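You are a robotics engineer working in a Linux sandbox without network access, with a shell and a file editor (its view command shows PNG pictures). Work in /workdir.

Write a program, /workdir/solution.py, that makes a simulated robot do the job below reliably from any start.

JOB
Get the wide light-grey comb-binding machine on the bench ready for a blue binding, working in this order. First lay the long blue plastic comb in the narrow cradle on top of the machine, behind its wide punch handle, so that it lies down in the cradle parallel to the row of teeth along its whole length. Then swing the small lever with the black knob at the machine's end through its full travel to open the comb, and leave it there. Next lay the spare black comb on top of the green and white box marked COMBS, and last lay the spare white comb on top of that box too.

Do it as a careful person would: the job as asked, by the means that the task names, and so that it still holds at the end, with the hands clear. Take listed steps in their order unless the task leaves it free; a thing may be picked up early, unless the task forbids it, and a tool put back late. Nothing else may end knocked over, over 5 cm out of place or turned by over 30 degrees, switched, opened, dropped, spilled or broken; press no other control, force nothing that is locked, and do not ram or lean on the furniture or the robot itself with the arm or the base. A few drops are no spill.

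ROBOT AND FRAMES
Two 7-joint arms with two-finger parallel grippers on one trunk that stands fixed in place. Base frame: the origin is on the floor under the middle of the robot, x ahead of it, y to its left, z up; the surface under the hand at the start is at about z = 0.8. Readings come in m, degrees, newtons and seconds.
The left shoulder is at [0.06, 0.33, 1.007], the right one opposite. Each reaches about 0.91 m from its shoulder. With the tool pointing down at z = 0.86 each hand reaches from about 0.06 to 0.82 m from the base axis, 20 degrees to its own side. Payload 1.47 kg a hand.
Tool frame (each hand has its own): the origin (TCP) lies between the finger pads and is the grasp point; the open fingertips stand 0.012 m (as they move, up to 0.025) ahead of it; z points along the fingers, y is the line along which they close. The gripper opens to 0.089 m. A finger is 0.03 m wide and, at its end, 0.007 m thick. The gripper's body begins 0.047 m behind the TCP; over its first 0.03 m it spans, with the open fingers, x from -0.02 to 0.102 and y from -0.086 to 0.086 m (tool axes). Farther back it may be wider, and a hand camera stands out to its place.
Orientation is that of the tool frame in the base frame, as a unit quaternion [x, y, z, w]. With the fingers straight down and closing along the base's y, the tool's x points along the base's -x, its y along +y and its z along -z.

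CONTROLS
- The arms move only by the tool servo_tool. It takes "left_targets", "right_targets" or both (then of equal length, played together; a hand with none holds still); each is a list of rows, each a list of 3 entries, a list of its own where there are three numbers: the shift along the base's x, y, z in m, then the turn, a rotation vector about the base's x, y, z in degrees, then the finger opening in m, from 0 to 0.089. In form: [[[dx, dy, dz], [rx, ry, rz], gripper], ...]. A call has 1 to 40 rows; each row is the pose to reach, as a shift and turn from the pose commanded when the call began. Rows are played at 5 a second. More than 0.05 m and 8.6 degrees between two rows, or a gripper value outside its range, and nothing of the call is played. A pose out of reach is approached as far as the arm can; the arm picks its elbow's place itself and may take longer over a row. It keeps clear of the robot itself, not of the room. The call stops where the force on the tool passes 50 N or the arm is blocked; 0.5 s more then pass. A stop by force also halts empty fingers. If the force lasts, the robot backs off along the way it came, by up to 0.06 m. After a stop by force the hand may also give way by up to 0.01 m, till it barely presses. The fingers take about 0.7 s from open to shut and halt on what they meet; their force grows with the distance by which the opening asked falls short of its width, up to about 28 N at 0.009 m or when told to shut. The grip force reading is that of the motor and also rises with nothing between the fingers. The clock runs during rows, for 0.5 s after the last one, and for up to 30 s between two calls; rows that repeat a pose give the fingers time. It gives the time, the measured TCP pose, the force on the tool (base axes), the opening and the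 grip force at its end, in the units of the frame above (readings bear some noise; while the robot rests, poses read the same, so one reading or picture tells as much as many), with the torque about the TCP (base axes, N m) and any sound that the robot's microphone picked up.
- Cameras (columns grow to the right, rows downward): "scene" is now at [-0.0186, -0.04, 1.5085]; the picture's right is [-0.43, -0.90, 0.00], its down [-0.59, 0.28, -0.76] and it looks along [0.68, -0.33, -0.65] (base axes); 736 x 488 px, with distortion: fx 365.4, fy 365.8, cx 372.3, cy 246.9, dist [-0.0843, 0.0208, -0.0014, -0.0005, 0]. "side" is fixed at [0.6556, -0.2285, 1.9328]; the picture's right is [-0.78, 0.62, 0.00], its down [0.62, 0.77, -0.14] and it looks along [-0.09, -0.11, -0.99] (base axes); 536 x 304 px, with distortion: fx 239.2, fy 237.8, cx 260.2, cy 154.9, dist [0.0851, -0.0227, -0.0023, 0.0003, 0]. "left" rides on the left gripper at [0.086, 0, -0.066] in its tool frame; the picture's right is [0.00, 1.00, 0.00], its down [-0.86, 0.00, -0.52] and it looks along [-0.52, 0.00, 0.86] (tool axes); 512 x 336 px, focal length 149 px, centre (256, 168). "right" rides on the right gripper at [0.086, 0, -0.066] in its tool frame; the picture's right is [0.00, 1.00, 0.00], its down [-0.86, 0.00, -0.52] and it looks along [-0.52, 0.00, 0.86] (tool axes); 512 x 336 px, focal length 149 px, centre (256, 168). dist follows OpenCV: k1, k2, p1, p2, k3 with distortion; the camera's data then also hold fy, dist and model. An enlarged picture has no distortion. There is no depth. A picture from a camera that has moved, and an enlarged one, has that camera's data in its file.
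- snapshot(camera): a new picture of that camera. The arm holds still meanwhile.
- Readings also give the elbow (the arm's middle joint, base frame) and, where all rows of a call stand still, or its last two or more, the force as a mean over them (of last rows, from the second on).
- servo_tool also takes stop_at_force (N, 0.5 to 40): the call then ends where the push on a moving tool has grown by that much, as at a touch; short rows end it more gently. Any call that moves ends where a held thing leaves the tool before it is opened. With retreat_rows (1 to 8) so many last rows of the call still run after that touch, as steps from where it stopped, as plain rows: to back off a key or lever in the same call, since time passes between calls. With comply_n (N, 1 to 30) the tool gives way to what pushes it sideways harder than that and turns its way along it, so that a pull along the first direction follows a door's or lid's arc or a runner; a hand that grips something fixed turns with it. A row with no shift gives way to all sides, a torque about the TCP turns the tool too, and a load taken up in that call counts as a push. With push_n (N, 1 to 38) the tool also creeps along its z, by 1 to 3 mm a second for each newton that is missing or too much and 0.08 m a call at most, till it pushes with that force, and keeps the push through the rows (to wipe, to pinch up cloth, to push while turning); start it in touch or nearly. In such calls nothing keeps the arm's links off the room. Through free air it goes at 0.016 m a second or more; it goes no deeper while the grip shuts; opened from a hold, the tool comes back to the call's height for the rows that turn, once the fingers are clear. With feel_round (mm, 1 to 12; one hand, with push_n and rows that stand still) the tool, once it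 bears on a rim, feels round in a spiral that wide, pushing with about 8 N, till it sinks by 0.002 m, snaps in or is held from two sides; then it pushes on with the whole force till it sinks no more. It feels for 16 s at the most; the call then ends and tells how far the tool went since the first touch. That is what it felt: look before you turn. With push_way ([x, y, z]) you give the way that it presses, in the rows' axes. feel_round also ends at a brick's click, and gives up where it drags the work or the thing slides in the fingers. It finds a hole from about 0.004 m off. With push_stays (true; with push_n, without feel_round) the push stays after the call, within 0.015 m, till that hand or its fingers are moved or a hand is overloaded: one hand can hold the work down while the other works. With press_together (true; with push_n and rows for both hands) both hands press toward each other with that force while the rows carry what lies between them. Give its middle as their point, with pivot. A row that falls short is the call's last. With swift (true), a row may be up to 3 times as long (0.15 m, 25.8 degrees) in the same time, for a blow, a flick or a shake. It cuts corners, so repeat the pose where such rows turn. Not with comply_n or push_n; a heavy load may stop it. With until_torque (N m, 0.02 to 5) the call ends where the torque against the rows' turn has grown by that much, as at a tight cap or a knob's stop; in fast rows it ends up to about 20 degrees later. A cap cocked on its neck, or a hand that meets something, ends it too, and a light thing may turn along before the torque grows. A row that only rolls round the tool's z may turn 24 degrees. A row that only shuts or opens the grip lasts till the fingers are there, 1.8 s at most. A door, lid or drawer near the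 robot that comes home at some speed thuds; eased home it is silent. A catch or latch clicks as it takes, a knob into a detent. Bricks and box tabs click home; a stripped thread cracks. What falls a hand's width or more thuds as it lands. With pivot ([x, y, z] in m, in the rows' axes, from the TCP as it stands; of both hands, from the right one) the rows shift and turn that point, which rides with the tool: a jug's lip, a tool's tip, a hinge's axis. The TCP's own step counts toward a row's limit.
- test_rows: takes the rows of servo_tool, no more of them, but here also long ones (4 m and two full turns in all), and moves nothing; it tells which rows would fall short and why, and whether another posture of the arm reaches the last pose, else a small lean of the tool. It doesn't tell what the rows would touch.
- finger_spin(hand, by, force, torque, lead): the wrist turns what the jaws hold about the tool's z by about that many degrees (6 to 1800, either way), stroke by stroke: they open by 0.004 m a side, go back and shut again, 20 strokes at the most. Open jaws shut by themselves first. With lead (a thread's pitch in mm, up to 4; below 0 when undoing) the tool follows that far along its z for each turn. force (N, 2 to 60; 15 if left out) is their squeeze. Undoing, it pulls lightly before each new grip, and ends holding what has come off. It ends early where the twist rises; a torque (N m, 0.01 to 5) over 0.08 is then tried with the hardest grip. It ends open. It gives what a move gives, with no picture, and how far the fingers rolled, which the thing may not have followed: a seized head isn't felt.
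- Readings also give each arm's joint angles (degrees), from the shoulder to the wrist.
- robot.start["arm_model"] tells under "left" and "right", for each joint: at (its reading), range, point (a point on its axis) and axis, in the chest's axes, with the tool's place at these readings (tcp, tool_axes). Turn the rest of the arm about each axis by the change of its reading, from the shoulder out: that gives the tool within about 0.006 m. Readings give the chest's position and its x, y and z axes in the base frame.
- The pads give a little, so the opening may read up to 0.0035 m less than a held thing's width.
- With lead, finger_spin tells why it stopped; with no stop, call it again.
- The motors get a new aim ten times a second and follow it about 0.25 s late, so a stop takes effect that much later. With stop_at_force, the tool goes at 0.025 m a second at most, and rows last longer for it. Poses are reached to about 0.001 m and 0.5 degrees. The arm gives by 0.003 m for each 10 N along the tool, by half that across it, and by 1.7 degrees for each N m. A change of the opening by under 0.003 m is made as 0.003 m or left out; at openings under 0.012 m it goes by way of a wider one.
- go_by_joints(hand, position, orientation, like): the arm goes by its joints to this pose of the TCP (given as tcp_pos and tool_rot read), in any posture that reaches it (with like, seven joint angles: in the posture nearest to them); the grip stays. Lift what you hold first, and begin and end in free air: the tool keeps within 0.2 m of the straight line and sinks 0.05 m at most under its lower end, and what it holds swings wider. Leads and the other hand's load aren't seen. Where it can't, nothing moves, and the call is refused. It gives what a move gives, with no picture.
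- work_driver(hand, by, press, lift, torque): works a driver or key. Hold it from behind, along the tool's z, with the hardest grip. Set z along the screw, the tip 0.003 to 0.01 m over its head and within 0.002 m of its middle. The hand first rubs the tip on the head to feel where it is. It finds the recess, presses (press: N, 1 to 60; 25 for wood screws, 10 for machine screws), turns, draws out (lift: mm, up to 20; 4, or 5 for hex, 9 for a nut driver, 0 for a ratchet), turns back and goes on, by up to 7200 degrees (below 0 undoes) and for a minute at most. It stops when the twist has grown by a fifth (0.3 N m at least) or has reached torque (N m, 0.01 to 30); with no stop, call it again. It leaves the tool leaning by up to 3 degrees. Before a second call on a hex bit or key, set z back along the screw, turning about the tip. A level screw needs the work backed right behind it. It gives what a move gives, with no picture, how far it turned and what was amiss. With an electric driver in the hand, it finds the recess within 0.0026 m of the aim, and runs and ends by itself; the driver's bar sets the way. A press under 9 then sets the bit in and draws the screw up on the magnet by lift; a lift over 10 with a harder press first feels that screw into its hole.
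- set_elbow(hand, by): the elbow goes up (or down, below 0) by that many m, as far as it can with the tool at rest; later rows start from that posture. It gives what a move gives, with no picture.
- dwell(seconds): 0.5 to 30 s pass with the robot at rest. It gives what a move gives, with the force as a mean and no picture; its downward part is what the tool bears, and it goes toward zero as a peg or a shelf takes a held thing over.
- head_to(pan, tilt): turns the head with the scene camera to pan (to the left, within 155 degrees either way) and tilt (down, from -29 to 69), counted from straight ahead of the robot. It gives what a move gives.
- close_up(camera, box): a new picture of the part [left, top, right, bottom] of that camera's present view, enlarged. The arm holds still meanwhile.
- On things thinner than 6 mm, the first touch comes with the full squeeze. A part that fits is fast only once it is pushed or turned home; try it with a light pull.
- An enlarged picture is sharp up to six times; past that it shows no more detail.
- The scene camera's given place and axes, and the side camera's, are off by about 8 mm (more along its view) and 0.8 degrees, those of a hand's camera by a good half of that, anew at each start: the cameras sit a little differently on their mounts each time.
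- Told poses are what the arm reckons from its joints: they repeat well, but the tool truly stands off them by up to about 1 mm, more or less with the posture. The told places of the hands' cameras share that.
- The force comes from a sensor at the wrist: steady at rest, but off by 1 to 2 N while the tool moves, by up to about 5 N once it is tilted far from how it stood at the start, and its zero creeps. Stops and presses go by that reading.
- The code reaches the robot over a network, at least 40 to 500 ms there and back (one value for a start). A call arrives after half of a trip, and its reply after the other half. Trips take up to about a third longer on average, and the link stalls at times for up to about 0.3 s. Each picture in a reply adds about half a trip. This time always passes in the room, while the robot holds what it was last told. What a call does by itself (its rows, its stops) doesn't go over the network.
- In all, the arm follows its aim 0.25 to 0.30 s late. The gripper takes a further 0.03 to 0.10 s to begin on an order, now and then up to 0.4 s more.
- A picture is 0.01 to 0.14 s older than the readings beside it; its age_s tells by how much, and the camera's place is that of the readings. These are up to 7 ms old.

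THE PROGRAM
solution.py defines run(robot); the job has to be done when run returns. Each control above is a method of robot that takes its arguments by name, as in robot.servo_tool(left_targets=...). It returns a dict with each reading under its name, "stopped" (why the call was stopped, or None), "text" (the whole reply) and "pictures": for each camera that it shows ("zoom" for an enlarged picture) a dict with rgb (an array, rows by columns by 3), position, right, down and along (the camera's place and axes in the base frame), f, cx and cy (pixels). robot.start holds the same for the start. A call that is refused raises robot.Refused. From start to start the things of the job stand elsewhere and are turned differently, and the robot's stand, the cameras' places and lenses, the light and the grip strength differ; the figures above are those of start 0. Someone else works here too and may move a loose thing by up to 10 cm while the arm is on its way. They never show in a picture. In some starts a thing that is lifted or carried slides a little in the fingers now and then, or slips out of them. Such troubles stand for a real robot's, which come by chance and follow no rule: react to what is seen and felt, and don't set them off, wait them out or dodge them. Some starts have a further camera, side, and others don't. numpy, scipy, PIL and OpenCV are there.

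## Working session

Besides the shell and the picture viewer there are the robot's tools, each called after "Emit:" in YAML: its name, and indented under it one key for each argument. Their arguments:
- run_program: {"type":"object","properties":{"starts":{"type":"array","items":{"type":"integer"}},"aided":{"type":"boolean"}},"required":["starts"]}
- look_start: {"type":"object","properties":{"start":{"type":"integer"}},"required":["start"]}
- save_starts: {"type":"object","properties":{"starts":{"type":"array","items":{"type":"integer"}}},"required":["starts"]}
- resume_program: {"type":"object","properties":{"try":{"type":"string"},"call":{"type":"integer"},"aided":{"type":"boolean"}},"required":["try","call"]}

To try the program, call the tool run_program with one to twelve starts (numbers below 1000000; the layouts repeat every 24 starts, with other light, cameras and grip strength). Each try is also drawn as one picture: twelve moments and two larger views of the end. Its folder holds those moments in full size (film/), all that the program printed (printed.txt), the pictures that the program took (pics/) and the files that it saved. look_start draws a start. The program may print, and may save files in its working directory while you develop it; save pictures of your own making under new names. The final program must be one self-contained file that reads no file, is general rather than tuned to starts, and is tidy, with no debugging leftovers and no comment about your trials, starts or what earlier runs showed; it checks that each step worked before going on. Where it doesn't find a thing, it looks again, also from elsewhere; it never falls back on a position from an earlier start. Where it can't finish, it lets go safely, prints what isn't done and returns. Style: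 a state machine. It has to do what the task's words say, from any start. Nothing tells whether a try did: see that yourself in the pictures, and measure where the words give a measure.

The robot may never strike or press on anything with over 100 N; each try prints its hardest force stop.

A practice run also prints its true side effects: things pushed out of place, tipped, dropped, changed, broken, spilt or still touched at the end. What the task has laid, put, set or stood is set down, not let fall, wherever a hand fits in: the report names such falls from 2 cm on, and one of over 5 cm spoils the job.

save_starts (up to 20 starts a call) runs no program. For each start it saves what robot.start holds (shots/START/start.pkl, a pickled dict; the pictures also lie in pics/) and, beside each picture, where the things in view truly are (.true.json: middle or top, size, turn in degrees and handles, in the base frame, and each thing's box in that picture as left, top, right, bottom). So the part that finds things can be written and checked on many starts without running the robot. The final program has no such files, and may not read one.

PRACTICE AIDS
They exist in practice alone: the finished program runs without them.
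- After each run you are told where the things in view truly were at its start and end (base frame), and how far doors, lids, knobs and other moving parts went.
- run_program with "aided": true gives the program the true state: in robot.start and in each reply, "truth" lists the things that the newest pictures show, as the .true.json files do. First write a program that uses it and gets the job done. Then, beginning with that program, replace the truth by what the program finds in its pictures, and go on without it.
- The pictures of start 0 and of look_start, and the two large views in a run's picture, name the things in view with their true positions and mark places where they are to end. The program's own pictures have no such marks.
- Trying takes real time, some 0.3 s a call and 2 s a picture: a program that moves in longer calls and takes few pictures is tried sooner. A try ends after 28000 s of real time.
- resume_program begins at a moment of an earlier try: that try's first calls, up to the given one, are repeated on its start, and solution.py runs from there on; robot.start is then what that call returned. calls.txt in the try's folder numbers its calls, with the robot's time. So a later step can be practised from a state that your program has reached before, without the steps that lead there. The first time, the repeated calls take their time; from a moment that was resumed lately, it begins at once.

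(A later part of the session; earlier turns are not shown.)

```bash
cd /workdir && cat src/b_plan.py src/dev_wrap.py
```

```text
# ---------------------------------------------------------------- planning

DOWNWARD = np.diag([-1.0, 1.0, -1.0])
HEAD_MAST = [Rod([(-0.1, 0, 0.74), (-0.1, 0, 1.5)], 0.045), Rod([(-0.1, 0, 1.45), (-0.04, 0, 1.5)], 0.1)]
BENCH = Block(pose(), [(-3, -3, 0), (3, 3, BENCH_Z)])
LOOSE_THINGS = Block(pose(), [(-3, -3, 0), (3, 3, BENCH_Z + BOX_SIZE[2])])
JOINT_WEIGHTS = np.array([1, 1, 0.6, 0.8, 0.5, 0.5, 0.25])
TRAVEL_MARGIN = 0.012
LEAST_GAP, AMPLE_GAP = 0.002, 0.01
HOVER = 0.07
GRIP_HEIGHT = 0.0025
SWIVELS = np.radians([0, 35, -35])
PICK_OPENING, RELEASE_OPENING = 0.026, 0.017


def between(first, last, count):
    """Poses from one to another, the first left out."""
    rotation = turn_between(first[:3, :3], last[:3, :3])
    return np.array([pose(first[:3, 3] + part * (last[:3, 3] - first[:3, 3]), turn(part * rotation) @ first[:3, :3])
                     for part in np.arange(1, count + 1) / count])


def backed_off(tools, distance):
    return shifted(tools, -distance * tools[..., :3, 2])


def plan_route(arm, start, goal, hand, obstacles):
    """Postures to pass on a free way from start to goal, or None: a lazy search of a small road map."""
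    nodes = [start, goal]
    moves = [(up, back) for up in (0, 0.04, 0.08, 0.13, 0.18, 0.24, 0.3) for back in (-0.08, 0, 0.08, 0.16)]
    for end in (start, goal, (start + goal) / 2):
        tool = arm.tool_poses(end)[0]
        outward = unit((tool[:3, 3] - arm.shoulder) * [1, 1, 0])
        targets = np.array([shifted(tool, up * Z - back * outward) for up, back in moves])
        postures, usable = arm.solve(targets, end)
        nodes += list(postures[usable])
    for first, last in itertools.product((start, goal), repeat=2):
        nodes += [np.array([first[0], lean, 0, bend, 0, np.pi - lean - bend, last[6]])
                  for lean, bend in ((-0.3, 1.55), (0.1, 1.1))]
    nodes = np.array(nodes)
    gaps = arm.clearance(nodes, hand, obstacles)
    keep = gaps > TRAVEL_MARGIN
    keep[:2] = True
    nodes, needed = nodes[keep], np.minimum(gaps[keep] - 0.002, TRAVEL_MARGIN)
    costs = np.linalg.norm((nodes[:, None] - nodes) * JOINT_WEIGHTS, axis=2) + 0.15
    free = set()
    for _ in range(1500):
        previous = csgraph.dijkstra(costs, indices=1, return_predecessors=True)[1]
        if previous[0] < 0:
            break
        way = [0]
        while way[-1] != 1:
            way.append(previous[way[-1]])
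        for i, j in zip(way, way[1:]):
            if (i, j) not in free:
                count = int(np.abs((nodes[i] - nodes[j]) * JOINT_WEIGHTS).sum() / 0.025) + 3
                along = arm.clearance(np.linspace(nodes[i], nodes[j], count), hand, obstacles)
                if along.min() < min(needed[i], needed[j]):
                    costs[i, j] = costs[j, i] = 0
                    break
                free.add((i, j))
        else:
            return nodes[way[1:]]
    return None


def reach_along(arm, paths, hand, obstacles, swivels=(0.0,), ends_resting=False):
    """For tool paths (path, step, 4, 4): the best posture at each one's start, and its least clearance.

    A path that ends resting on something only has to be free of it at its last step.
    """
    best_gaps, best = np.full(len(paths), -np.inf), np.zeros((len(paths), 7))
    for swivel in swivels:
        index = np.flatnonzero(best_gaps < AMPLE_GAP / 2)
        starts, gaps = np.zeros((len(paths), 7)), np.full(len(paths), np.inf)
        for step in range(paths.shape[1]):
            if len(index):
                seeds = postures if step else arm.upright_postures(paths[index, 0], swivel)
                postures, usable = arm.solve(paths[index, step], seeds)
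                index, postures = index[usable], postures[usable]
            if len(index):
                found = arm.clearance(postures, hand, obstacles)
                if step == 0:
                    starts[index] = postures
                if ends_resting and step == paths.shape[1] - 1:
                    found[found > -0.0002] = np.inf
                gaps[index] = np.minimum(gaps[index], found)
        better = index[gaps[index] > best_gaps[index]]
        best_gaps[better], best[better] = gaps[better], starts[better]
    return best, best_gaps


def cramp(gaps):
    """Cost of a clearance: none when it is ample, endless when there is none."""
    return np.where(gaps > 0, 2 * np.clip(1 - gaps / AMPLE_GAP, 0, 1), np.inf)


def pick_path(tool):
    return np.array([backed_off(tool, distance) for distance in (HOVER, 0.04, 0.01, 0)])


def lay_path(tool):
    return np.array([shifted(tool, height * Z) for height in (HOVER, 0.012, 0.002)])


def comb_grip(flip, along, pitch):
    """Tool pose in a comb's frame, with the lowest corner of the fingers just over what the comb lies on."""
    axes = turn(pitch * Y) @ turn(flip * np.pi * Z) @ DOWNWARD
    depth = (COMB_RADIUS - GRIP_HEIGHT - FINGER_WIDTH / 2 * abs(np.sin(pitch))) / np.cos(pitch)
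    return pose(along * X + (depth - fingertip(2 * COMB_RADIUS)) * axes[:, 2], axes)


def comb_press(flip, along, pitch, lean):
    """Tool pose in a comb's frame, with the lowest corner of the shut fingers on the comb's top."""
    axes = turn(lean * X) @ turn(pitch * Y) @ turn(flip * np.pi * Z) @ DOWNWARD
    corner = [-FINGER_WIDTH / 2, -FINGER_THICKNESS, 0] * np.sign(axes[2].round(3)) + fingertip(0) * Z
    return pose(along * X + COMB_RADIUS * Z - axes @ corner, axes)


def lever_tool(binder, angle, lean, slant, flip=False):
    """Tool pose that forks the knob from the binder's side, with the lever at this angle."""
    ahead = turn(slant * Y) @ [0, np.sin(lean), -np.cos(lean)]
    closing = unit(np.cross(ahead, lever_axis(angle))) * (-1 if flip else 1)
    tips = lever_point(angle, (KNOB_FROM + KNOB_TO) / 2) + 0.005 * ahead
    return binder @ pose(tips - fingertip(0.03) * ahead, np.column_stack([np.cross(closing, ahead), closing, ahead]))


class Bench:
    """What is known of the things on the bench: the binder, its lever's angle, the box and the combs."""

    def __init__(self):
        self.binder, self.lever, self.loose = None, 0.0, {}

    def oddness(self, comb):
        """How unlikely it is that a comb rests like this: 0 if it lies flat on the bench, binder or box."""
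        tops = [BENCH, Block(self.binder, TRAY), Block(self.binder, DECK)]
        if "box" in self.loose:
            tops.append(Block(self.loose["box"], BOX))
        gaps = np.min([top.distance(comb_points(comb, 21)) for top in tops], 0) - COMB_RADIUS
        if gaps.min() < -0.012:
            return 0.3
        return 0 if np.sum(np.abs(gaps) < 0.001) > 10 else 0.12

    def obstacles(self, without=()):
        """All that an arm must keep off, less some named things.

        The bench's far side and the binder's right count as cluttered, except low down round a comb to be reached.
        """
        things = {"bench": [BENCH]}
        access = [Rod(comb_points(frame), 0.1) for name, frame in self.loose.items() if name in without]
        if self.binder is not None:
            binder = self.binder
            things["binder"] = [Block(binder, TRAY), Block(binder, DECK), Rod(place(binder, PUNCH_GRIP), 0.01),
                                Rod(place(binder, PUNCH_BOW[[0, 3]]), 0.005),
                                Block(binder, [(-0.095, -0.04, 0), (-0.055, 0.04, 0.1)])]
            things["binder"] += [Rod(place(binder, PUNCH_BOW[i:i + 2]), 0.006) for i in range(3)]
            things["cradle"] = [Block(binder, FRONT_RAIL), Block(binder, BACK_RAIL)]
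            things["lever"] = [Rod(place(binder, [LEVER_PIVOT, lever_point(self.lever, KNOB_TO)]), KNOB_RADIUS)]
            things["clutter"] = [Hollowed(Block(binder, [(0.1, -2, 0), (1, 2, 0.06)]), access),
                                 Hollowed(Block(binder, [(-0.2, -2, 0), (1, -0.24, 0.025)]), access),
                                 Block(binder, [(0.09, -2, 0), (1, -0.24, 0.18)]),
                                 Block(binder, [(0.12, 0.24, 0), (1, 2, 0.21)]),
                                 Block(binder, [(-0.2, -2, 0), (1, -0.4, 0.09)]),
                                 Block(binder, [(0.27, -2, 0), (1, 2, 2)])]
        for name, frame in self.loose.items():
            things[name] = [Block(frame, BOX) if name == "box" else Rod(comb_points(frame), COMB_RADIUS)]
        return HEAD_MAST + [part for name, parts in things.items() if name not in without for part in parts]


Grasp = collections.namedtuple("Grasp", "cost hand grip posture")
Laying = collections.namedtuple("Laying", "cost target tool posture")


def plan_laying(arm, held, targets, obstacles):
    """The easiest of the (cost, comb pose) targets for a comb held at this pose in the tool frame, or None."""
    ends = [(cost, target @ level_pose((0, 0, 0), flip)) for cost, target in targets for flip in (0, np.pi)]
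    tools = [end @ np.linalg.inv(held) for _, end in ends]
    postures, gaps = reach_along(arm, np.array([lay_path(tool) for tool in tools]), hand_spheres(RELEASE_OPENING, held),
                                 obstacles, SWIVELS, ends_resting=True)
    costs = np.array([cost for cost, _ in ends]) + cramp(gaps) + strain(postures)
    best = np.argmin(costs)
    return Laying(costs[best], ends[best][1], tools[best], postures[best]) if np.isfinite(costs[best]) else None


def strain(postures):
    """Cost of postures that are nearly stretched out, swivelled or near the end of the wrist's roll."""
    degrees = np.abs(np.degrees(postures))
    return np.clip(55 - degrees[:, 3], 0, None) / 25 + degrees[:, 2] / 70 + np.clip(degrees[:, 6] - 130, 0, None) / 60


def plan_grasp(arms, comb, targets, obstacles, hand_costs, room):
    """The easiest grasp of a comb, with this room beside the fingers, from which it can go on a target, or None."""
    options = list(itertools.product((0, 1), (0, 0.04, -0.04, 0.075, -0.075, 0.105, -0.105),
                                     np.radians([0, 10, -10, 20, -20, 30, -30])))
    grips = [comb_grip(*option) for option in options]
    oddness = np.array([100 * along ** 2 + 4 * abs(along) + 2.3 * abs(pitch) for _, along, pitch in options])
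    paths, found, best = np.array([pick_path(comb @ grip) for grip in grips]), [], None
    for hand, hand_cost in hand_costs.items():
        postures, gaps = reach_along(arms[hand], paths, hand_spheres(PICK_OPENING + 2 * room), obstacles, SWIVELS,
                                     ends_resting=True)
        costs = hand_cost + oddness + cramp(gaps - LEAST_GAP) + strain(postures)
        found += [Grasp(costs[i], hand, grips[i], postures[i]) for i in np.flatnonzero(costs < np.inf)]
    for grasp in sorted(found, key=lambda grasp: grasp.cost):
        if best is not None and grasp.cost >= best.cost:
            break
        laying = plan_laying(arms[grasp.hand], np.linalg.inv(grasp.grip), targets, obstacles)
        if laying is not None and (best is None or grasp.cost + laying.cost < best.cost):
            best = grasp._replace(cost=grasp.cost + laying.cost)
    return best


def roomier_places(comb, binder, obstacles):
    """Shifts along the bench that take a comb to more room without meeting anything, the best first."""
    def room(shift):
        points = comb_points(comb, 15) + shift
        on_bench = local(binder, points)[:, 0].min() - BENCH_FRONT
        return min(on_bench, *(obstacle.distance(points).min() - COMB_RADIUS for obstacle in obstacles))

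    shifts, start = [], room(0)
    for angle, length in itertools.product(np.radians(range(0, 360, 30)), (0.012, 0.02, 0.03, 0.045, 0.06, 0.08)):
        shift = length * turn(angle * Z) @ comb[:3, 0] * [1, 1, 0]
        if all(room(part * shift) > min(start - 0.001, 0.003) for part in np.linspace(0.1, 1, 10)):
            shifts.append((length / 4 - min(room(shift), 0.035), shift))
    return [shift for _, shift in sorted(shifts, key=lambda entry: entry[0])]


def plan_drag(arms, comb, shift, obstacles, hand_costs):
    """The easiest way to draw a comb along with the shut fingers pressed on it, or None."""
    options = list(itertools.product((0, 1), (0, 0.05, -0.05, 0.1, -0.1), np.radians([0, 15, -15, 30, -30]),
                                     np.radians([0, 12, -12, 25, -25, 40, -40])))
    presses = [comb_press(*option) for option in options]
    oddness = np.array([6 * abs(along) + 4 * abs(pitch) + abs(lean) for _, along, pitch, lean in options])
    paths = np.array([[*pick_path(comb @ press), *shifted(pick_path(comb @ press), shift)[::-1]] for press in presses])
    choices = []
    for hand, hand_cost in hand_costs.items():
        postures, gaps = reach_along(arms[hand], paths, hand_spheres(0), obstacles, SWIVELS)
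        costs = hand_cost + oddness + cramp(gaps - LEAST_GAP) + strain(postures)
        choices.append(Grasp(costs.min(), hand, presses[costs.argmin()], postures[costs.argmin()]))
    best = min(choices, key=lambda choice: choice.cost)
    return best if best.cost < np.inf else None


def plan_lever(arms, binder, angles, obstacles, hand_costs):
    """The easiest (hand, hold, posture) to fork the knob and take it through these angles, or None."""
    holds = list(itertools.product(np.radians([55, 45, 65, 35]), np.radians([0, -15, 15, -30, -45]), (True, False)))
    swings = [[lever_tool(binder, angle, *hold) for angle in angles] for hold in holds]
    paths = np.array([[backed_off(swing[0], HOVER), *swing, backed_off(swing[-1], HOVER)] for swing in swings])
    oddness = np.array([abs(lean - np.radians(55)) + abs(slant) + (0 if flip else 1) for lean, slant, flip in holds])
    choices = []
    for hand, hand_cost in hand_costs.items():
        postures, gaps = reach_along(arms[hand], paths, hand_spheres(0.032), obstacles, SWIVELS)
        costs = hand_cost + oddness + cramp(gaps) + strain(postures)
        choices.append((costs.min(), hand, holds[costs.argmin()], postures[costs.argmin()]))
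    best = min(choices, key=lambda choice: choice[0])
    return best[1:] if np.isfinite(best[0]) else None


def cradle_targets(binder):
    """The comb is let go with the fingertips on the cradle's rail, which is higher than its floor."""
    return [(0.0, binder @ lying_pose((0, 0, RAIL_Z + COMB_RADIUS), Y))]


def box_targets(box):
    """Places side by side along the box's top."""
    return [(abs(abs(side) - 0.021) * 40, box @ pose((0, side, BOX_SIZE[2] / 2 + COMB_RADIUS)))
            for side in (0.021, -0.021, 0.038, -0.038, 0)]


def unseen_share(tool, points, obstacles):
    """The share of some points that a hand's camera has near its picture's rim, or nearly behind something."""
    rays = local(tool, points) - HAND_CAMERA
    slopes = rays[:, :2] / rays[:, 2:]
    framed = (slopes[:, 0] < 0.2) & (slopes[:, 0] > -0.62) & (np.abs(slopes[:, 1]) < 1.1)
    sight, leeway = np.linspace(points, place(tool, HAND_CAMERA), 40)[1:], np.linspace(0, 0.02, 40)[1:, None]
    free = np.min([obstacle.distance(sight) - leeway for obstacle in obstacles], (0, 1)) > 0
    return 1 - np.mean(framed & free)


def vantages(points, height, yaws, outward, obstacles):
    """(cost, tool pose) for looking down at some points from about this height, leaning outward if need be."""
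    options = []
    for yaw, up, back, aside in itertools.product(yaws, (0, 0.05, 0.1, 0.16), (0, 0.08, 0.16, 0.24), (0, 0.06)):
        axes = turn(np.arctan2(back, height + up) * np.cross(outward, Z)) @ turn(yaw * Z) @ DOWNWARD
        tool = pose(points.mean(0) + (height + up) * Z - back * outward - aside * axes[:, 0], axes)
        options.append((6 * up + 10 * back + 3 * aside + 5 * unseen_share(tool, points, obstacles), tool))
    return options


def plan_vantage(arm, now, points, height, yaws, obstacles, shunned):
    """(cost, posture) from which the hand's camera best looks down at some points, away from the shunned places."""
    options = vantages(points, height, yaws, unit((points.mean(0) - arm.shoulder) * [1, 1, 0]), obstacles)
    paths = np.array([[tool] for _, tool in options])
    postures, gaps = reach_along(arm, paths, hand_spheres(FULL_OPENING), obstacles, SWIVELS)
    costs = np.array([cost for cost, _ in options]) + cramp(gaps - TRAVEL_MARGIN) + strain(postures)
    costs += np.linalg.norm((postures - now) * JOINT_WEIGHTS, axis=1) / 4
    cameras = np.array([place(tool, HAND_CAMERA) for _, tool in options])
    for spot in shunned:
        costs += 3 * np.exp(-np.sum((cameras - spot) ** 2, 1) / 0.08 ** 2)
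    return costs.min(), postures[costs.argmin()]


def parked_posture(arm, bearing):
    """The arm drawn in high, pointing off to its own side of the given bearing."""
    outward = np.sign(arm.shoulder[1])
    swing = np.clip(np.angle(np.exp(1j * bearing)) + outward * np.radians(75), -np.radians(150), np.radians(150))
    if outward * swing < 0:
        swing = 0
    return np.array([arm.sense * swing, *np.radians([-20, 0, 95, 0, 105, 0])])


# ======== development wrapper (never in the final file)
import pickle, time, functools, os
from scipy.optimize import linear_sum_assignment
DBG = []
_print = print
def log(*a):
    with open('log.txt', 'a') as f: _print(*a, file=f)
def print(*a):
    log('PRINT', *a)
    if not str(a[0]).startswith('Done'): _print(str(' '.join(map(str, a)))[:110])
np.set_printoptions(precision=3, suppress=True, linewidth=160)
TRUE = {}; LOOKS = []; JOB = []
def absorb(truth):
    if not truth or not JOB: return
    T = TRUE; combs = []; j = JOB[0]
    for t in truth:
        if t['name'] == 'comb cradle': T['binder'] = level_pose([*t['top'][:2], 0.8], np.radians(t['yaw'] + 90))
        elif t['name'] == 'comb box': T['box'] = level_pose(t['centre'], np.radians(t['yaw']))
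        elif t['name'] == 'comb opening lever': T['lever'] = np.radians(t['now'])
        if t['name'] == 'binding comb' and not any(c['centre'] == t['centre'] for c in combs): combs.append(t)
    if 'binder' not in T: return
    if 'blue' not in T:
        B = T['binder']
        T.update(blue=B @ lying_pose([-0.32, 0, 0.006], Y), black=B @ lying_pose([-0.13, 0.24, 0.006], X), white=B @ lying_pose([-0.13, 0.28, 0.006], X))
    cols = ['blue', 'black', 'white']
    if j.held is not None: T[j.step] = j.rig.tool(j.hand) @ j.held
    pred = [T[c][:3, 3] for c in cols]
    if combs:
        C = np.array([[np.linalg.norm(p - t['centre']) ** 0.5 for t in combs] for p in pred])
        for i, k in zip(*linear_sum_assignment(C)):
            t = combs[k]; y = np.radians(t['yaw'])
            if np.linalg.norm(pred[i] - t['centre']) > 0.0025 or t['tilt'] > 1: log('   TRUE', cols[i], 'off', np.round((t['centre'] - pred[i]) * 1000), 'tilt', t['tilt'])
            T[cols[i]] = lying_pose(t['centre'], [np.cos(y), np.sin(y), 0])
def perr(f, name):
    if f is None: return None
    if name not in TRUE: return f[:3, 3]
    t = TRUE[name]; f = facing(f, t)
    return np.r_[local(t, f[:3, 3]) * 1000, np.degrees(np.arcsin(f[:3, 0] @ t[:3, 1])), np.degrees(np.arcsin(f[2, 0]))].round(1).tolist()
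def dbg():
    s = ' '.join(d[0] + str([round(float(v), 2) for v in d[1:]]).replace(' ', '') for d in DBG if d[0] not in ('comb', 'box') or d[1] > (0.25 if d[0] == 'comb' else 0.5)); DBG.clear(); return s
_call = Rig.call
def _logged(self, control, **a):
    try:
        s = _call(self, control, **a)
    except self.robot.Refused as e:
        log('REFUSED', control, e, self.posture(a['hand']) * 57.3 if 'hand' in a else '', np.round(a.get('like', 0))); raise
    h = a.get('hand') or next((k[:-8] for k in a if k.endswith('_targets')), None)
    if h:
        r = self.readings
        extra = [l for l in r['text'].split('\n') if 'leant' in l or 'sound' in l or 'heard' in l or 'microphone' in l]
        dq = np.abs(np.array(a['like']) - r[h + '_joint angles']).max().round(1) if 'like' in a else ''
        log('  .', r['t'], control[:5], h[0], r[h + '_tcp_pos'], 'F', r[h + '_contact_force'], 'w', r[h + '_grip_width'], dq, (s or '')[:130], *extra)
    return s
Rig.call = _logged
class Tap:
    def __init__(self, robot): self._r = robot
    def __getattr__(self, n):
        v = getattr(self._r, n)
        if n in ('close_up', 'snapshot'):
            def f(**a):
                r = v(**a); absorb(r.get('truth')); j = JOB[0]
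                LOOKS.append(dict(hand=a['camera'], state=STATE[0], step=j.step, held=j.held, pic=list(r['pictures'].values())[0], true=dict(TRUE), bench=copy.deepcopy(vars(j.bench)), mounts=dict(j.eyes.mounts),
                                  readings={k: x for k, x in j.rig.readings.items() if k not in ('pictures', 'truth', 'text')}))
                return r
            return f
        return v
STATE = ['']
def wrap_state(name):
    f = getattr(Job, name)
    @functools.wraps(f)
    def g(self, *a):
        STATE[0] = name; log('STATE', name, self.step, round(self.rig.readings['t']), dbg()); return f(self, *a)
    setattr(Job, name, g)
for n in 'survey look_around measure_binder find_things locate locate_target set_down approach make_room take carry aim lay put_back swing_lever recover review give_up finish'.split(): wrap_state(n)
def wrap(name, say):
    f = globals()[name]
    def g(*a):
        r = f(*a); log(' ', name, '#%d' % (len(LOOKS) - 1), say(r, *a), dbg()); return r
    globals()[name] = g
for n in ('spot_binder', 'find_binder', 'track_binder'): wrap(n, lambda r, *a: perr(r, 'binder'))
wrap('find_box', lambda r, *a: perr(r, 'box'))
_fc = field_contrast
def field_contrast(v, b):
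    r = _fc(v, b)
    if STATE[0] == 'lay': log('  contrast', round(float(r), 2))
    return r
wrap('find_lever', lambda r, *a: (r and float(round(np.degrees(r), 1)), round(np.degrees(TRUE.get('lever', -1)))))
NAME = {id(v): k for k, v in SHADES.items()} | {id(WHITE_BACK): 'white'}
wrap('find_comb', lambda r, *a: (NAME[id(a[1])], perr(r, NAME[id(a[1])])))
wrap('track_comb', lambda r, *a: perr(r, JOB[0].step))
for n in ('plan_grasp', 'plan_drag'): wrap(n, lambda r, *a: r and (r.hand, round(float(r.cost), 2), round(float(r.grip[0, 3]), 2), np.degrees(np.arcsin(r.grip[:2, 2])).round().tolist()))
_feel = Rig.feel
def feel(self, *a, **k):
    r = _feel(self, *a, **k); log('  feel', r and round(r * 1000, 1)); return r
Rig.feel = feel
def run(robot):
    if DROP_SIDE: robot.start['pictures'].pop('side', None)
    job = Job(Tap(robot)); JOB.append(job); absorb(robot.start.get('truth')); t0 = time.process_time()
    try:
        job.work()
    finally:
        pickle.dump(dict(log=LOOKS, start=robot.start), open('looks.pkl', 'wb'))
        log('END', round(job.rig.readings['t']), 'cpu', round(time.process_time() - t0))
DROP_SIDE = False
SAB = {}
_approach, _carry = Job.approach, Job.carry
def scenario(self, kind):
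    s = SAB.get(self.rig.robot.start['head pan, tilt'][0])
    return SAB.pop(self.rig.robot.start['head pan, tilt'][0]) if s and s[0] == kind and s[1] == self.step else None
def approach(self):
    s = scenario(self, 'drag')
    if not s: return _approach(self)
    shift = self.bench.binder[:3, :3] @ [*s[2], 0]; log('PRINT sabotage drag')
    self.grasp = plan_drag(self.rig.arms, self.bench.loose[self.step], shift, self.bench.obstacles([self.step]), self.hand_costs())
    if self.grasp is not None: self.drag(shift)
    return self.locate
def carry(self):
    s = scenario(self, 'drop')
    if not s: return _carry(self)
    target = (self.bench.binder if s[2] == 'binder' else self.bench.loose['box']) @ level_pose(s[3], np.radians(s[4]))
    laying = plan_laying(self.rig.arms[self.hand], self.held, [(0.0, target)], self.obstacles()); log('PRINT sabotage drop', laying is not None)
    if laying is None: return _carry(self)
    self.go(laying.posture); self.rig.slide(self.hand, laying.tool); self.rig.grip(self.hand, 0.022); self.rig.rest(); self.rig.grip(self.hand, 0)
    TRUE[self.step] = target
    self.check_hold()
Job.approach, Job.carry = approach, carry
ROLL = {}
_carry2 = Job.carry
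def carry(self):
    sign = ROLL.get(self.step)
    if not sign or self.visits[self.step, self.carry] > 1: return _carry2(self)
    B, comb = self.bench.binder, self.bench.loose[self.step]
    roll = sign * np.sign(comb[:3, 1] @ B[:3, 1]) * np.radians(56); rng = np.random.default_rng(int(time.time()))
    targets = [B @ level_pose((x, y, 0.028), yaw + rng.uniform(-0.1, 0.1)) @ pose(axes=turn(roll * X)) for x in (-0.13, -0.17) for y in ((0.225, 0.235) if self.step == 'black' else (0.26, 0.28, 0.24)) for yaw in (0, np.pi)]
    tools = [t @ np.linalg.inv(self.held) for t in targets]
    postures, gaps = reach_along(self.rig.arms[self.hand], np.array([lay_path(t) for t in tools]), hand_spheres(0.03, self.held), self.obstacles(), SWIVELS)
    k = np.argmax(np.minimum(gaps, 0.004)); log('PRINT sabotage roll', gaps[k])
    if not gaps[k] > 0: return _carry2(self)
    self.go(postures[k]); self.rig.slide(self.hand, tools[k]); self.rig.grip(self.hand, 0.026); self.rig.rest(); self.rig.slide(self.hand, shifted(tools[k], HOVER * Z)); self.rig.grip(self.hand, 0)
    TRUE[self.step] = targets[k]
    self.check_hold()
Job.carry = carry
SKIP = set()
_work, _review = Job.work, Job.review
def work(self):
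    self.done |= SKIP; _work(self)
def review(self): return self.finish if SKIP else _review(self)
Job.work, Job.review = work, review
FAKE = {}
_lay, _put_back = Job.lay, Job.put_back
def fake(self): return FAKE.get(self.rig.robot.start['head pan, tilt'][0], {}).get(self.step)
def lay(self):
    if fake(self) and self.visits[self.step, self.lay] == 1:
        self.rig.feel(self.hand, self.laying.tool, -Z, beyond=0.012); raise Trouble('sabotage')
    return _lay(self)
def put_back(self):
    if fake(self) == 2: raise Trouble('sabotage')
    return _put_back(self)
Job.lay, Job.put_back = lay, put_back
```

```bash
cd /workdir && cat src/d_see.py src/d_find.py | head -330
```

```text
# ---------------------------------------------------------------- pictures

class View:
    """One picture, as logarithms of brightness, and the camera that took it. Hidden pixels are NaN."""

    def __init__(self, picture, mount=np.eye(4)):
        axes = np.column_stack([picture[name] for name in ("right", "down", "along")])
        self.camera = pose(picture["position"], Rotation.from_matrix(axes).as_matrix()) @ mount
        self.focal = np.array([picture["f"], picture.get("fy", picture["f"])])
        self.centre = np.array([picture["cx"], picture["cy"]]) - 0.5
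        self.lens = picture.get("dist")
        self.logs = np.log(np.asarray(picture["rgb"], np.float32) + 15)

    def project(self, points):
        seen = local(self.camera, points)
        flat = np.clip(seen[..., :2] / np.maximum(seen[..., 2:], 1e-3), -20, 20)
        if self.lens is not None:
            k1, k2, p1, p2 = self.lens[:4]
            square = np.minimum(np.sum(flat ** 2, -1, keepdims=True), 2.5)
            flat = flat * (1 + k1 * square + k2 * square ** 2 + 2 * (flat @ [p2, p1])[..., None]) + square * [p2, p1]
        return flat * self.focal + self.centre

    def sample(self, points):
        """Log colours at points in space."""
        pixels = self.project(points).astype(np.float32).reshape(-1, np.shape(points)[-2], 2)
        return cv2.remap(self.logs, pixels, None, cv2.INTER_LINEAR, borderValue=[np.nan] * 3).reshape(np.shape(points))

    def pixel_size(self, points):
        """Rough width, at points in space, of a pixel."""
        return np.linalg.norm(points - self.camera[:3, 3], axis=-1) / self.focal[0]

    def without(self, parts, frame=np.eye(4)):
        """The view with some parts blanked out: each the hull of spheres (x, y, z, radius) in a frame."""
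        view = copy.copy(self)
        view.logs = self.logs.copy()
        for spheres in parts:
            rims = place(frame, spheres[:, None, :3] + spheres[:, None, 3:] * SPHERE_POINTS).reshape(-1, 3)
            rims = rims[local(self.camera, rims)[:, 2] > 0.005]
            if len(rims) > 2:
                cv2.fillConvexPoly(view.logs, cv2.convexHull(self.project(rims).round().astype(np.int32)), [np.nan] * 3)
        return view


SPHERE_POINTS = unit([point for point in itertools.product((-1, 0, 1), repeat=3) if any(point)])


def seen_mean(values, axis, least=0.6):
    """Mean of what is not hidden, or NaN where less than this share is seen."""
    seen = np.isfinite(values)
    share = seen.mean(axis)
    return np.where(share >= least, np.where(seen, values, 0).mean(axis) / np.maximum(share, 1e-6), np.nan)


# ---------------------------------------------------------------- fitting line models to pictures

STEP, DARK_INSIDE, DARK_BAR, BRIGHT_BAR = range(4)
Fit = collections.namedtuple("Fit", "frame support seen")


class Outline:
    """Straight features of a thing, in its own frame, cut into short pieces.

    A feature is (kind, one end, other end, detail); the detail is a bar's radius or a point on the dark side.
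    """

    def __init__(self, features, piece):
        rows = []
        for kind, first, last, detail in features:
            cuts = np.linspace(first, last, int(np.linalg.norm(np.subtract(last, first)) / piece) + 2)
            rows += [(kind, a, b, detail if kind >= DARK_BAR else 0.0, detail if kind == DARK_INSIDE else a)
                     for a, b in zip(cuts, cuts[1:])]
        self.kinds, self.firsts, self.lasts, self.radii, self.insides = map(np.array, zip(*rows))

    def measure(self, view, frame, reach):
        """For each piece: its middle, its normal, how far along that it is seen, and how plainly (NaN if hidden)."""
        firsts, lasts = place(frame, self.firsts), place(frame, self.lasts)
        middles = (firsts + lasts) / 2
        normals = unit(np.cross(lasts - firsts, middles - view.camera[:3, 3]))
        normals *= np.where(np.sum(normals * (place(frame, self.insides) - middles), 1) > 1e-6, -1, 1)[:, None]
        blur = np.maximum(view.pixel_size(middles), reach / 8)[:, None]
        offsets = np.linspace(-1, 1, 41) * np.maximum(reach, 2 * blur)
        spine = np.linspace(firsts, lasts, 12, axis=1)

        def profile(shift):
            sideways = (offsets + shift)[..., None] * normals[:, None]
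            return seen_mean(view.sample(spine[:, None] + sideways[:, :, None]), 2)

        def rise(at):
            return sum(profile(at + part * blur) - profile(at - part * blur) for part in (0.5, 1.5)) / 2

        outer, inner = rise(self.radii[:, None]), rise(-self.radii[:, None])
        dark = (outer - inner).mean(2) / 2
        response = np.choose(self.kinds[:, None], [np.sqrt(np.mean(outer ** 2, 2)), outer.mean(2), dark, -dark])
        hidden = np.isnan(response[:, 12:29]).any(1)
        response = np.nan_to_num(response)
        peak = np.argmax(response[:, 1:-1] * np.exp(-np.linspace(-1, 1, 39) ** 2), 1) + 1
        rows = np.arange(len(peak))
        before, top, after = (response[rows, peak + step] for step in (-1, 0, 1))
        fine = np.clip((after - before) / np.maximum(2 * (2 * top - before - after), 1e-6), -2, 2)
        plain = np.clip(top - np.quantile(response, 0.25, axis=1).clip(0), 0, None)
        seen_at = offsets[rows, peak] + fine * (offsets[:, 1] - offsets[:, 0])
        return middles, normals, seen_at, np.where(hidden, np.nan, plain)

    def fit(self, view, frame, reaches, freedom, pivot=None):
        """Moves the frame onto the picture. The freedom is its likely error: three shifts, then three turns."""
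        pivot = frame if pivot is None else pivot
        motion, start = np.zeros(6), frame
        for reach in reaches:
            middles, normals, offsets, plain = self.measure(view, frame, reach)
            seen = np.isfinite(plain)
            trust = np.where(seen, plain ** 2 / (plain ** 2 + 0.04 ** 2), 0)
            normals_at = normals @ pivot[:3, :3]
            rates = np.hstack([normals_at, np.cross(local(pivot, middles), normals_at)]) * freedom
            wanted = offsets + rates @ motion
            for spread in (reach, reach / 2, reach / 4, reach / 6, reach / 6):
                spread = np.maximum(spread, view.pixel_size(middles))
                weights = trust / (spread ** 2 + (wanted - rates @ motion) ** 2)
                motion = np.linalg.solve((rates.T * weights) @ rates + np.eye(6), (rates.T * weights) @ wanted)
            step = motion * freedom
            frame = pivot @ pose(step[:3], turn(step[3:])) @ np.linalg.inv(pivot) @ start
        agree = np.abs(wanted - rates @ motion) < np.maximum(reach / 3, 1.5 * view.pixel_size(middles))
        return Fit(frame, np.sum(trust * agree) / max(seen.sum(), 1), seen.mean())


# ---------------------------------------------------------------- finding things

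def finger_outline(opening):
    tip, features = fingertip(opening), []
    for side in (1, -1):
        face = opening / 2 + 0.00025
        edges = [((0.016, face + 0.003, tip - 0.0008), (0.016, face + 0.006, tip - 0.0008)),
                 ((0.016, face + 0.0066, tip - 0.002), (0.016, face + 0.0066, tip - 0.009)),
                 ((0.011, face, tip + 0.0005), (-0.011, face, tip + 0.0005)),
                 ((-0.0145, face, tip - 0.006), (-0.0145, face, tip - 0.033))]
        inside = (0, face + 0.004, tip - 0.02)
        features += [(DARK_INSIDE, *np.multiply([*edge, inside], [1, side, 1])) for edge in edges]
    return Outline(features, 0.006)


def crosswise(kind, depth, height, half_length, radius=0.0):
    return kind, (depth, -half_length, height), (depth, half_length, height), radius


BINDER_OUTLINE = Outline([
    crosswise(STEP, 0.03, 0.071, 0.165), crosswise(STEP, -0.1395, 0.071, 0.165), crosswise(STEP, -0.261, 0.0175, 0.17),
    crosswise(BRIGHT_BAR, 0.0101, 0.088, 0.14, 0.0015), crosswise(BRIGHT_BAR, -0.0101, 0.093, 0.14, 0.0015),
    crosswise(BRIGHT_BAR, -0.075, 0.092, 0.15, 0.004), (DARK_BAR, *PUNCH_GRIP, 0.009),
    *[(STEP, (-0.13, side, 0.071), (0.02, side, 0.071), 0) for side in (0.1795, -0.1795)],
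    *[(STEP, (-0.25, side, 0.0175), (-0.16, side, 0.0175), 0) for side in (0.18, -0.18)]], 0.04)
BOX_CORNERS = BOX_SIZE / 2 * [(1, 1, 1), (-1, 1, 1), (-1, -1, 1), (1, -1, 1), (1, 1, 1)]
BOX_OUTLINE = Outline([(STEP, a, b, 0) for a, b in zip(BOX_CORNERS, BOX_CORNERS[1:])], 0.03)


def box_filter(image, rows, columns):
    """Local means, NaN wherever the window holds a hidden pixel."""
    return cv2.sepFilter2D(image, -1, np.full(columns, 1 / columns), np.full(rows, 1 / rows))


def over_flanks(strips, distance):
    """By how much each row exceeds the higher of the rows this far off on its two sides."""
    return strips - np.fmax(np.roll(strips, distance, -2), np.roll(strips, -distance, -2))


def in_line(first, second, within):
    """Whether two frames of a long thing overlap on about the same line."""
    ends = local(first, comb_points(second))
    return np.abs(ends[:, 1]).max() < within and abs(ends[:, 0].mean()) < 0.2


def scan(view, shade, middle, radius, step, yaws, rate, count):
    """The likeliest frames of a pattern in the level plane through a point.

    shade turns log colours into one value; rate scores an image of these that has the pattern's x to its right.
    """
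    half = int(radius / step)
    ticks = np.arange(-half, half + 1) * step
    grid = np.stack(np.broadcast_arrays(ticks, ticks[:, None], 0), -1)
    image, peaks = shade(view.sample(middle + grid)).astype(np.float32), []
    for yaw in yaws:
        rotation = cv2.getRotationMatrix2D((half, half), np.degrees(yaw), 1)
        scores = rate(cv2.warpAffine(image, rotation, image.shape, borderValue=np.nan)).astype(np.float32)
        tops = np.argwhere((scores > 0) & (scores == cv2.dilate(scores, np.ones((9, 25)))))
        peaks += [(scores[row, column], level_pose(middle + turn(yaw * Z) @ grid[row, column], yaw))
                  for row, column in tops[np.argsort(-scores[tuple(tops.T)])[:count]]]
    frames = []
    for _, frame in sorted(peaks, key=lambda peak: -peak[0]):
        if len(frames) < count and not any(in_line(frame, other, 0.028) for other in frames):
            frames.append(frame)
    return frames


def grip_guesses(view):
    """Frames of binders that face the robot, one for each dark bar that may be the punch handle's grip."""
    def rate(image):
        ridge = np.nan_to_num(np.clip(over_flanks(box_filter(image, 3, 3), 3), 0, 0.7), nan=0.2)
        return 2 * box_filter(ridge, 1, 31) * 31 / 47 - box_filter(ridge, 1, 47) - 0.2

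    grip, yaws = PUNCH_GRIP.mean(0), np.radians(range(0, 180, 5))
    bars = scan(view, lambda logs: -logs.mean(-1), (BENCH_Z + grip[2]) * Z, 1.0, 0.0065, yaws, rate, 8)
    frames = [bar @ level_pose((0, 0, 0), side * np.pi / 2) @ pose(-grip) for bar in bars for side in (1, -1)]
    return [frame for frame in frames if local(frame, np.zeros(3))[0] < BENCH_FRONT]


def spot_binder(views, least_votes):
    """The binder on which views from afar agree best, or None if they speak too little for any."""
    def refit(view, frame, reach):
        return BINDER_OUTLINE.fit(view, frame, (reach, 0.015, 0.008), [0.02, 0.02, 0.008, 0.01, 0.01, 0.05],
                                  frame @ pose(PUNCH_GRIP.mean(0)))

    def vote(fit):
        return max(fit.seen * (fit.support - 0.45), 0)

    fits = sorted((refit(view, frame, 0.03) for view in views for frame in grip_guesses(view)), key=vote)
    frames = [upright(fit.frame, BENCH_Z) for fit in fits[-6:]]
    votes = [sum(vote(refit(view, frame, 0.025)) for view in views) for frame in frames]
    DBG.append(('votes', *votes))
    return frames[np.argmax(votes)] if max(votes, default=0) > least_votes else None


def upright(frame, height):
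    """A frame set level at this height."""
    return level_pose((*frame[:2, 3], height), yaw_of(frame))


def fit_binder(view, binder, reaches, freedom):
    fit = BINDER_OUTLINE.fit(view, binder, reaches, freedom, binder @ pose(DECK_Z * Z))
    return fit._replace(frame=upright(fit.frame @ pose(DECK_Z * Z), BENCH_Z))


def grip_offset(view, binder):
    """How far sideways the punch handle's black grip is seen between its steel ends, or None."""
    shifts, offsets = np.arange(-70, 71) / 1000, np.arange(2, 25) / 1000

    def grey(sides):
        points = PUNCH_GRIP.mean(0) + (shifts[:, None] + sides)[..., None] * Y
        return seen_mean(view.sample(place(binder, points)).mean(-1), 1)

    steps = sum(np.nan_to_num(grey(end + np.sign(end) * offsets) - grey(end - np.sign(end) * offsets))
                for end in PUNCH_GRIP[:, 1])
    DBG.append(('grip', steps.max(), shifts[np.argmax(steps)] * 1000))
    return shifts[np.argmax(steps)] if steps.max() > 1.2 else None


def find_binder(view, guess):
    """The binder near a rough guess, seen from above, or None. Its two rails look alike, so it is tried thrice."""
    fits = []
    for shift in (0, 0.02, -0.02):
        rough = fit_binder(view, guess @ pose(shift * X), (0.03, 0.015, 0.008), [0.02, 0.02, 0.001, 0.003, 0.003, 0.05])
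        side = grip_offset(view, rough.frame)
        if side is not None:
            fits.append(fit_binder(view, rough.frame @ pose(side * Y), (0.015, 0.008, 0.004, 0.003),
                                   [0.01, 0.003, 0.001, 0.003, 0.003, 0.03]))
    for fit in sorted(fits, key=lambda fit: -fit.support):
        side = grip_offset(view, fit.frame)
        DBG.append(('binder', fit.support, fit.seen))
        if fit.support > 0.6 and fit.seen > 0.5 and side is not None and abs(side) < 0.008:
            return fit.frame
    return None


def track_binder(view, binder):
    """The binder's place refined in a view from close over its cradle, or None if it is not there."""
    fit = fit_binder(view, binder, (0.005, 0.003, 0.002), [0.002, 0.001, 0.0007, 0.002, 0.002, 0.003])
    DBG.append(('track binder', fit.support, fit.seen))
    return fit.frame if fit.support > 0.5 else None


def find_lever(view, binder):
    """The lever's angle, by its black knob, or None."""
    angles = np.radians(np.arange(-8, 80, 0.5))
    radii = np.linspace(KNOB_FROM + 0.004, KNOB_TO - 0.004, 6)
    axes = place(binder, [[lever_point(angle, radius) for radius in radii] for angle in angles])
    sides = KNOB_RADIUS * unit(np.cross(axes - view.camera[:3, 3], axes[:, -1:] - axes[:, :1]))
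    rows = [seen_mean(view.sample(axes + part * sides).max(-1), 1) for part in (-1.35, 1.35, -0.7, 0, 0.7)]
    darkness = ndimage.gaussian_filter1d(np.nan_to_num(np.min(rows[:2], 0) - np.mean(rows[2:], 0)), 2)
    DBG.append(('lever', darkness.max()))
    return angles[np.argmax(darkness)] if darkness.max() > 0.45 else None


def greenness(logs):
    return np.clip((logs[..., 1] - np.maximum(logs[..., 0], logs[..., 2]) - 0.1) / 0.25, 0, 1)


# The box's top is a green field, but for a white band along the side of its -y.
GREEN_FIELD = Block(pose(0.012 * Y), [(-BOX_SIZE[0] / 2, -0.048, -1), (BOX_SIZE[0] / 2, 0.048, 1)])
BOX_STEP = 0.004
BOX_GRID = np.stack(np.broadcast_arrays(np.arange(-41, 42) * BOX_STEP, np.arange(-14, 21)[:, None] * BOX_STEP,
                                        BOX_SIZE[2] / 2), -1)
FIELD_RIM = np.abs(GREEN_FIELD.distance(BOX_GRID) + 0.009) < 0.008
FIELD_BORDER = np.abs(GREEN_FIELD.distance(BOX_GRID) - 0.009) < 0.008


def field_contrast(view, box):
    """By how much the rim of the box's field is greener than what borders on it, as far as they show."""
    green = greenness(view.sample(place(box, BOX_GRID)))
    return seen_mean(green[FIELD_RIM], 0, 0.05) - seen_mean(green[FIELD_BORDER], 0, 0.05)


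def box_shows(view, box):
    """Whether a view from close over the box has it in this place."""
    return field_contrast(view, box) > 0.42


def find_box(view, middle, radius):
    """The box within about a radius of a point, or None."""
    pattern = (FIELD_RIM / FIELD_RIM.sum() - FIELD_BORDER / FIELD_BORDER.sum()).astype(np.float32)

    def rate(image):
        return cv2.filter2D(np.nan_to_num(image - 0.5), -1, pattern, borderType=cv2.BORDER_CONSTANT)

    top, found = np.array([*middle[:2], BENCH_Z + BOX_SIZE[2]]), []
    for field in scan(view, greenness, top, radius + 0.17, BOX_STEP, np.radians(range(0, 180, 3)), rate, 2):
        for flip in (0, np.pi):
            guess = field @ level_pose(-BOX_SIZE[2] / 2 * Z, flip) @ np.linalg.inv(GREEN_FIELD.frame)
            fit = BOX_OUTLINE.fit(view, guess, (0.01, 0.005), [0.005, 0.005, 0.001, 0, 0, 0.03])
            box = upright(fit.frame, BENCH_Z + BOX_SIZE[2] / 2)
            contrast = field_contrast(view, box)
            DBG.append(('box', fit.support, fit.seen, contrast))
            if fit.support > 0.6 and fit.seen > 0.75 and contrast > 0.5:
                found.append((fit.support + contrast, box))
    return max(found, key=lambda entry: entry[0])[1] if found else None


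RING_STEPS = 6
COMB_STEP = RING_PITCH / RING_STEPS
COMB_STEPS = 2 * round(COMB_LENGTH / COMB_STEP / 2) + 1
RING_WAVE = np.exp(2j * np.pi * (np.arange(COMB_STEPS) - COMB_STEPS // 2) / RING_STEPS)
LYING_HEIGHTS = BENCH_Z + COMB_RADIUS + np.array([0, TRAY_Z, 0.04, BOX_SIZE[2], DECK_Z, RAIL_Z])
```

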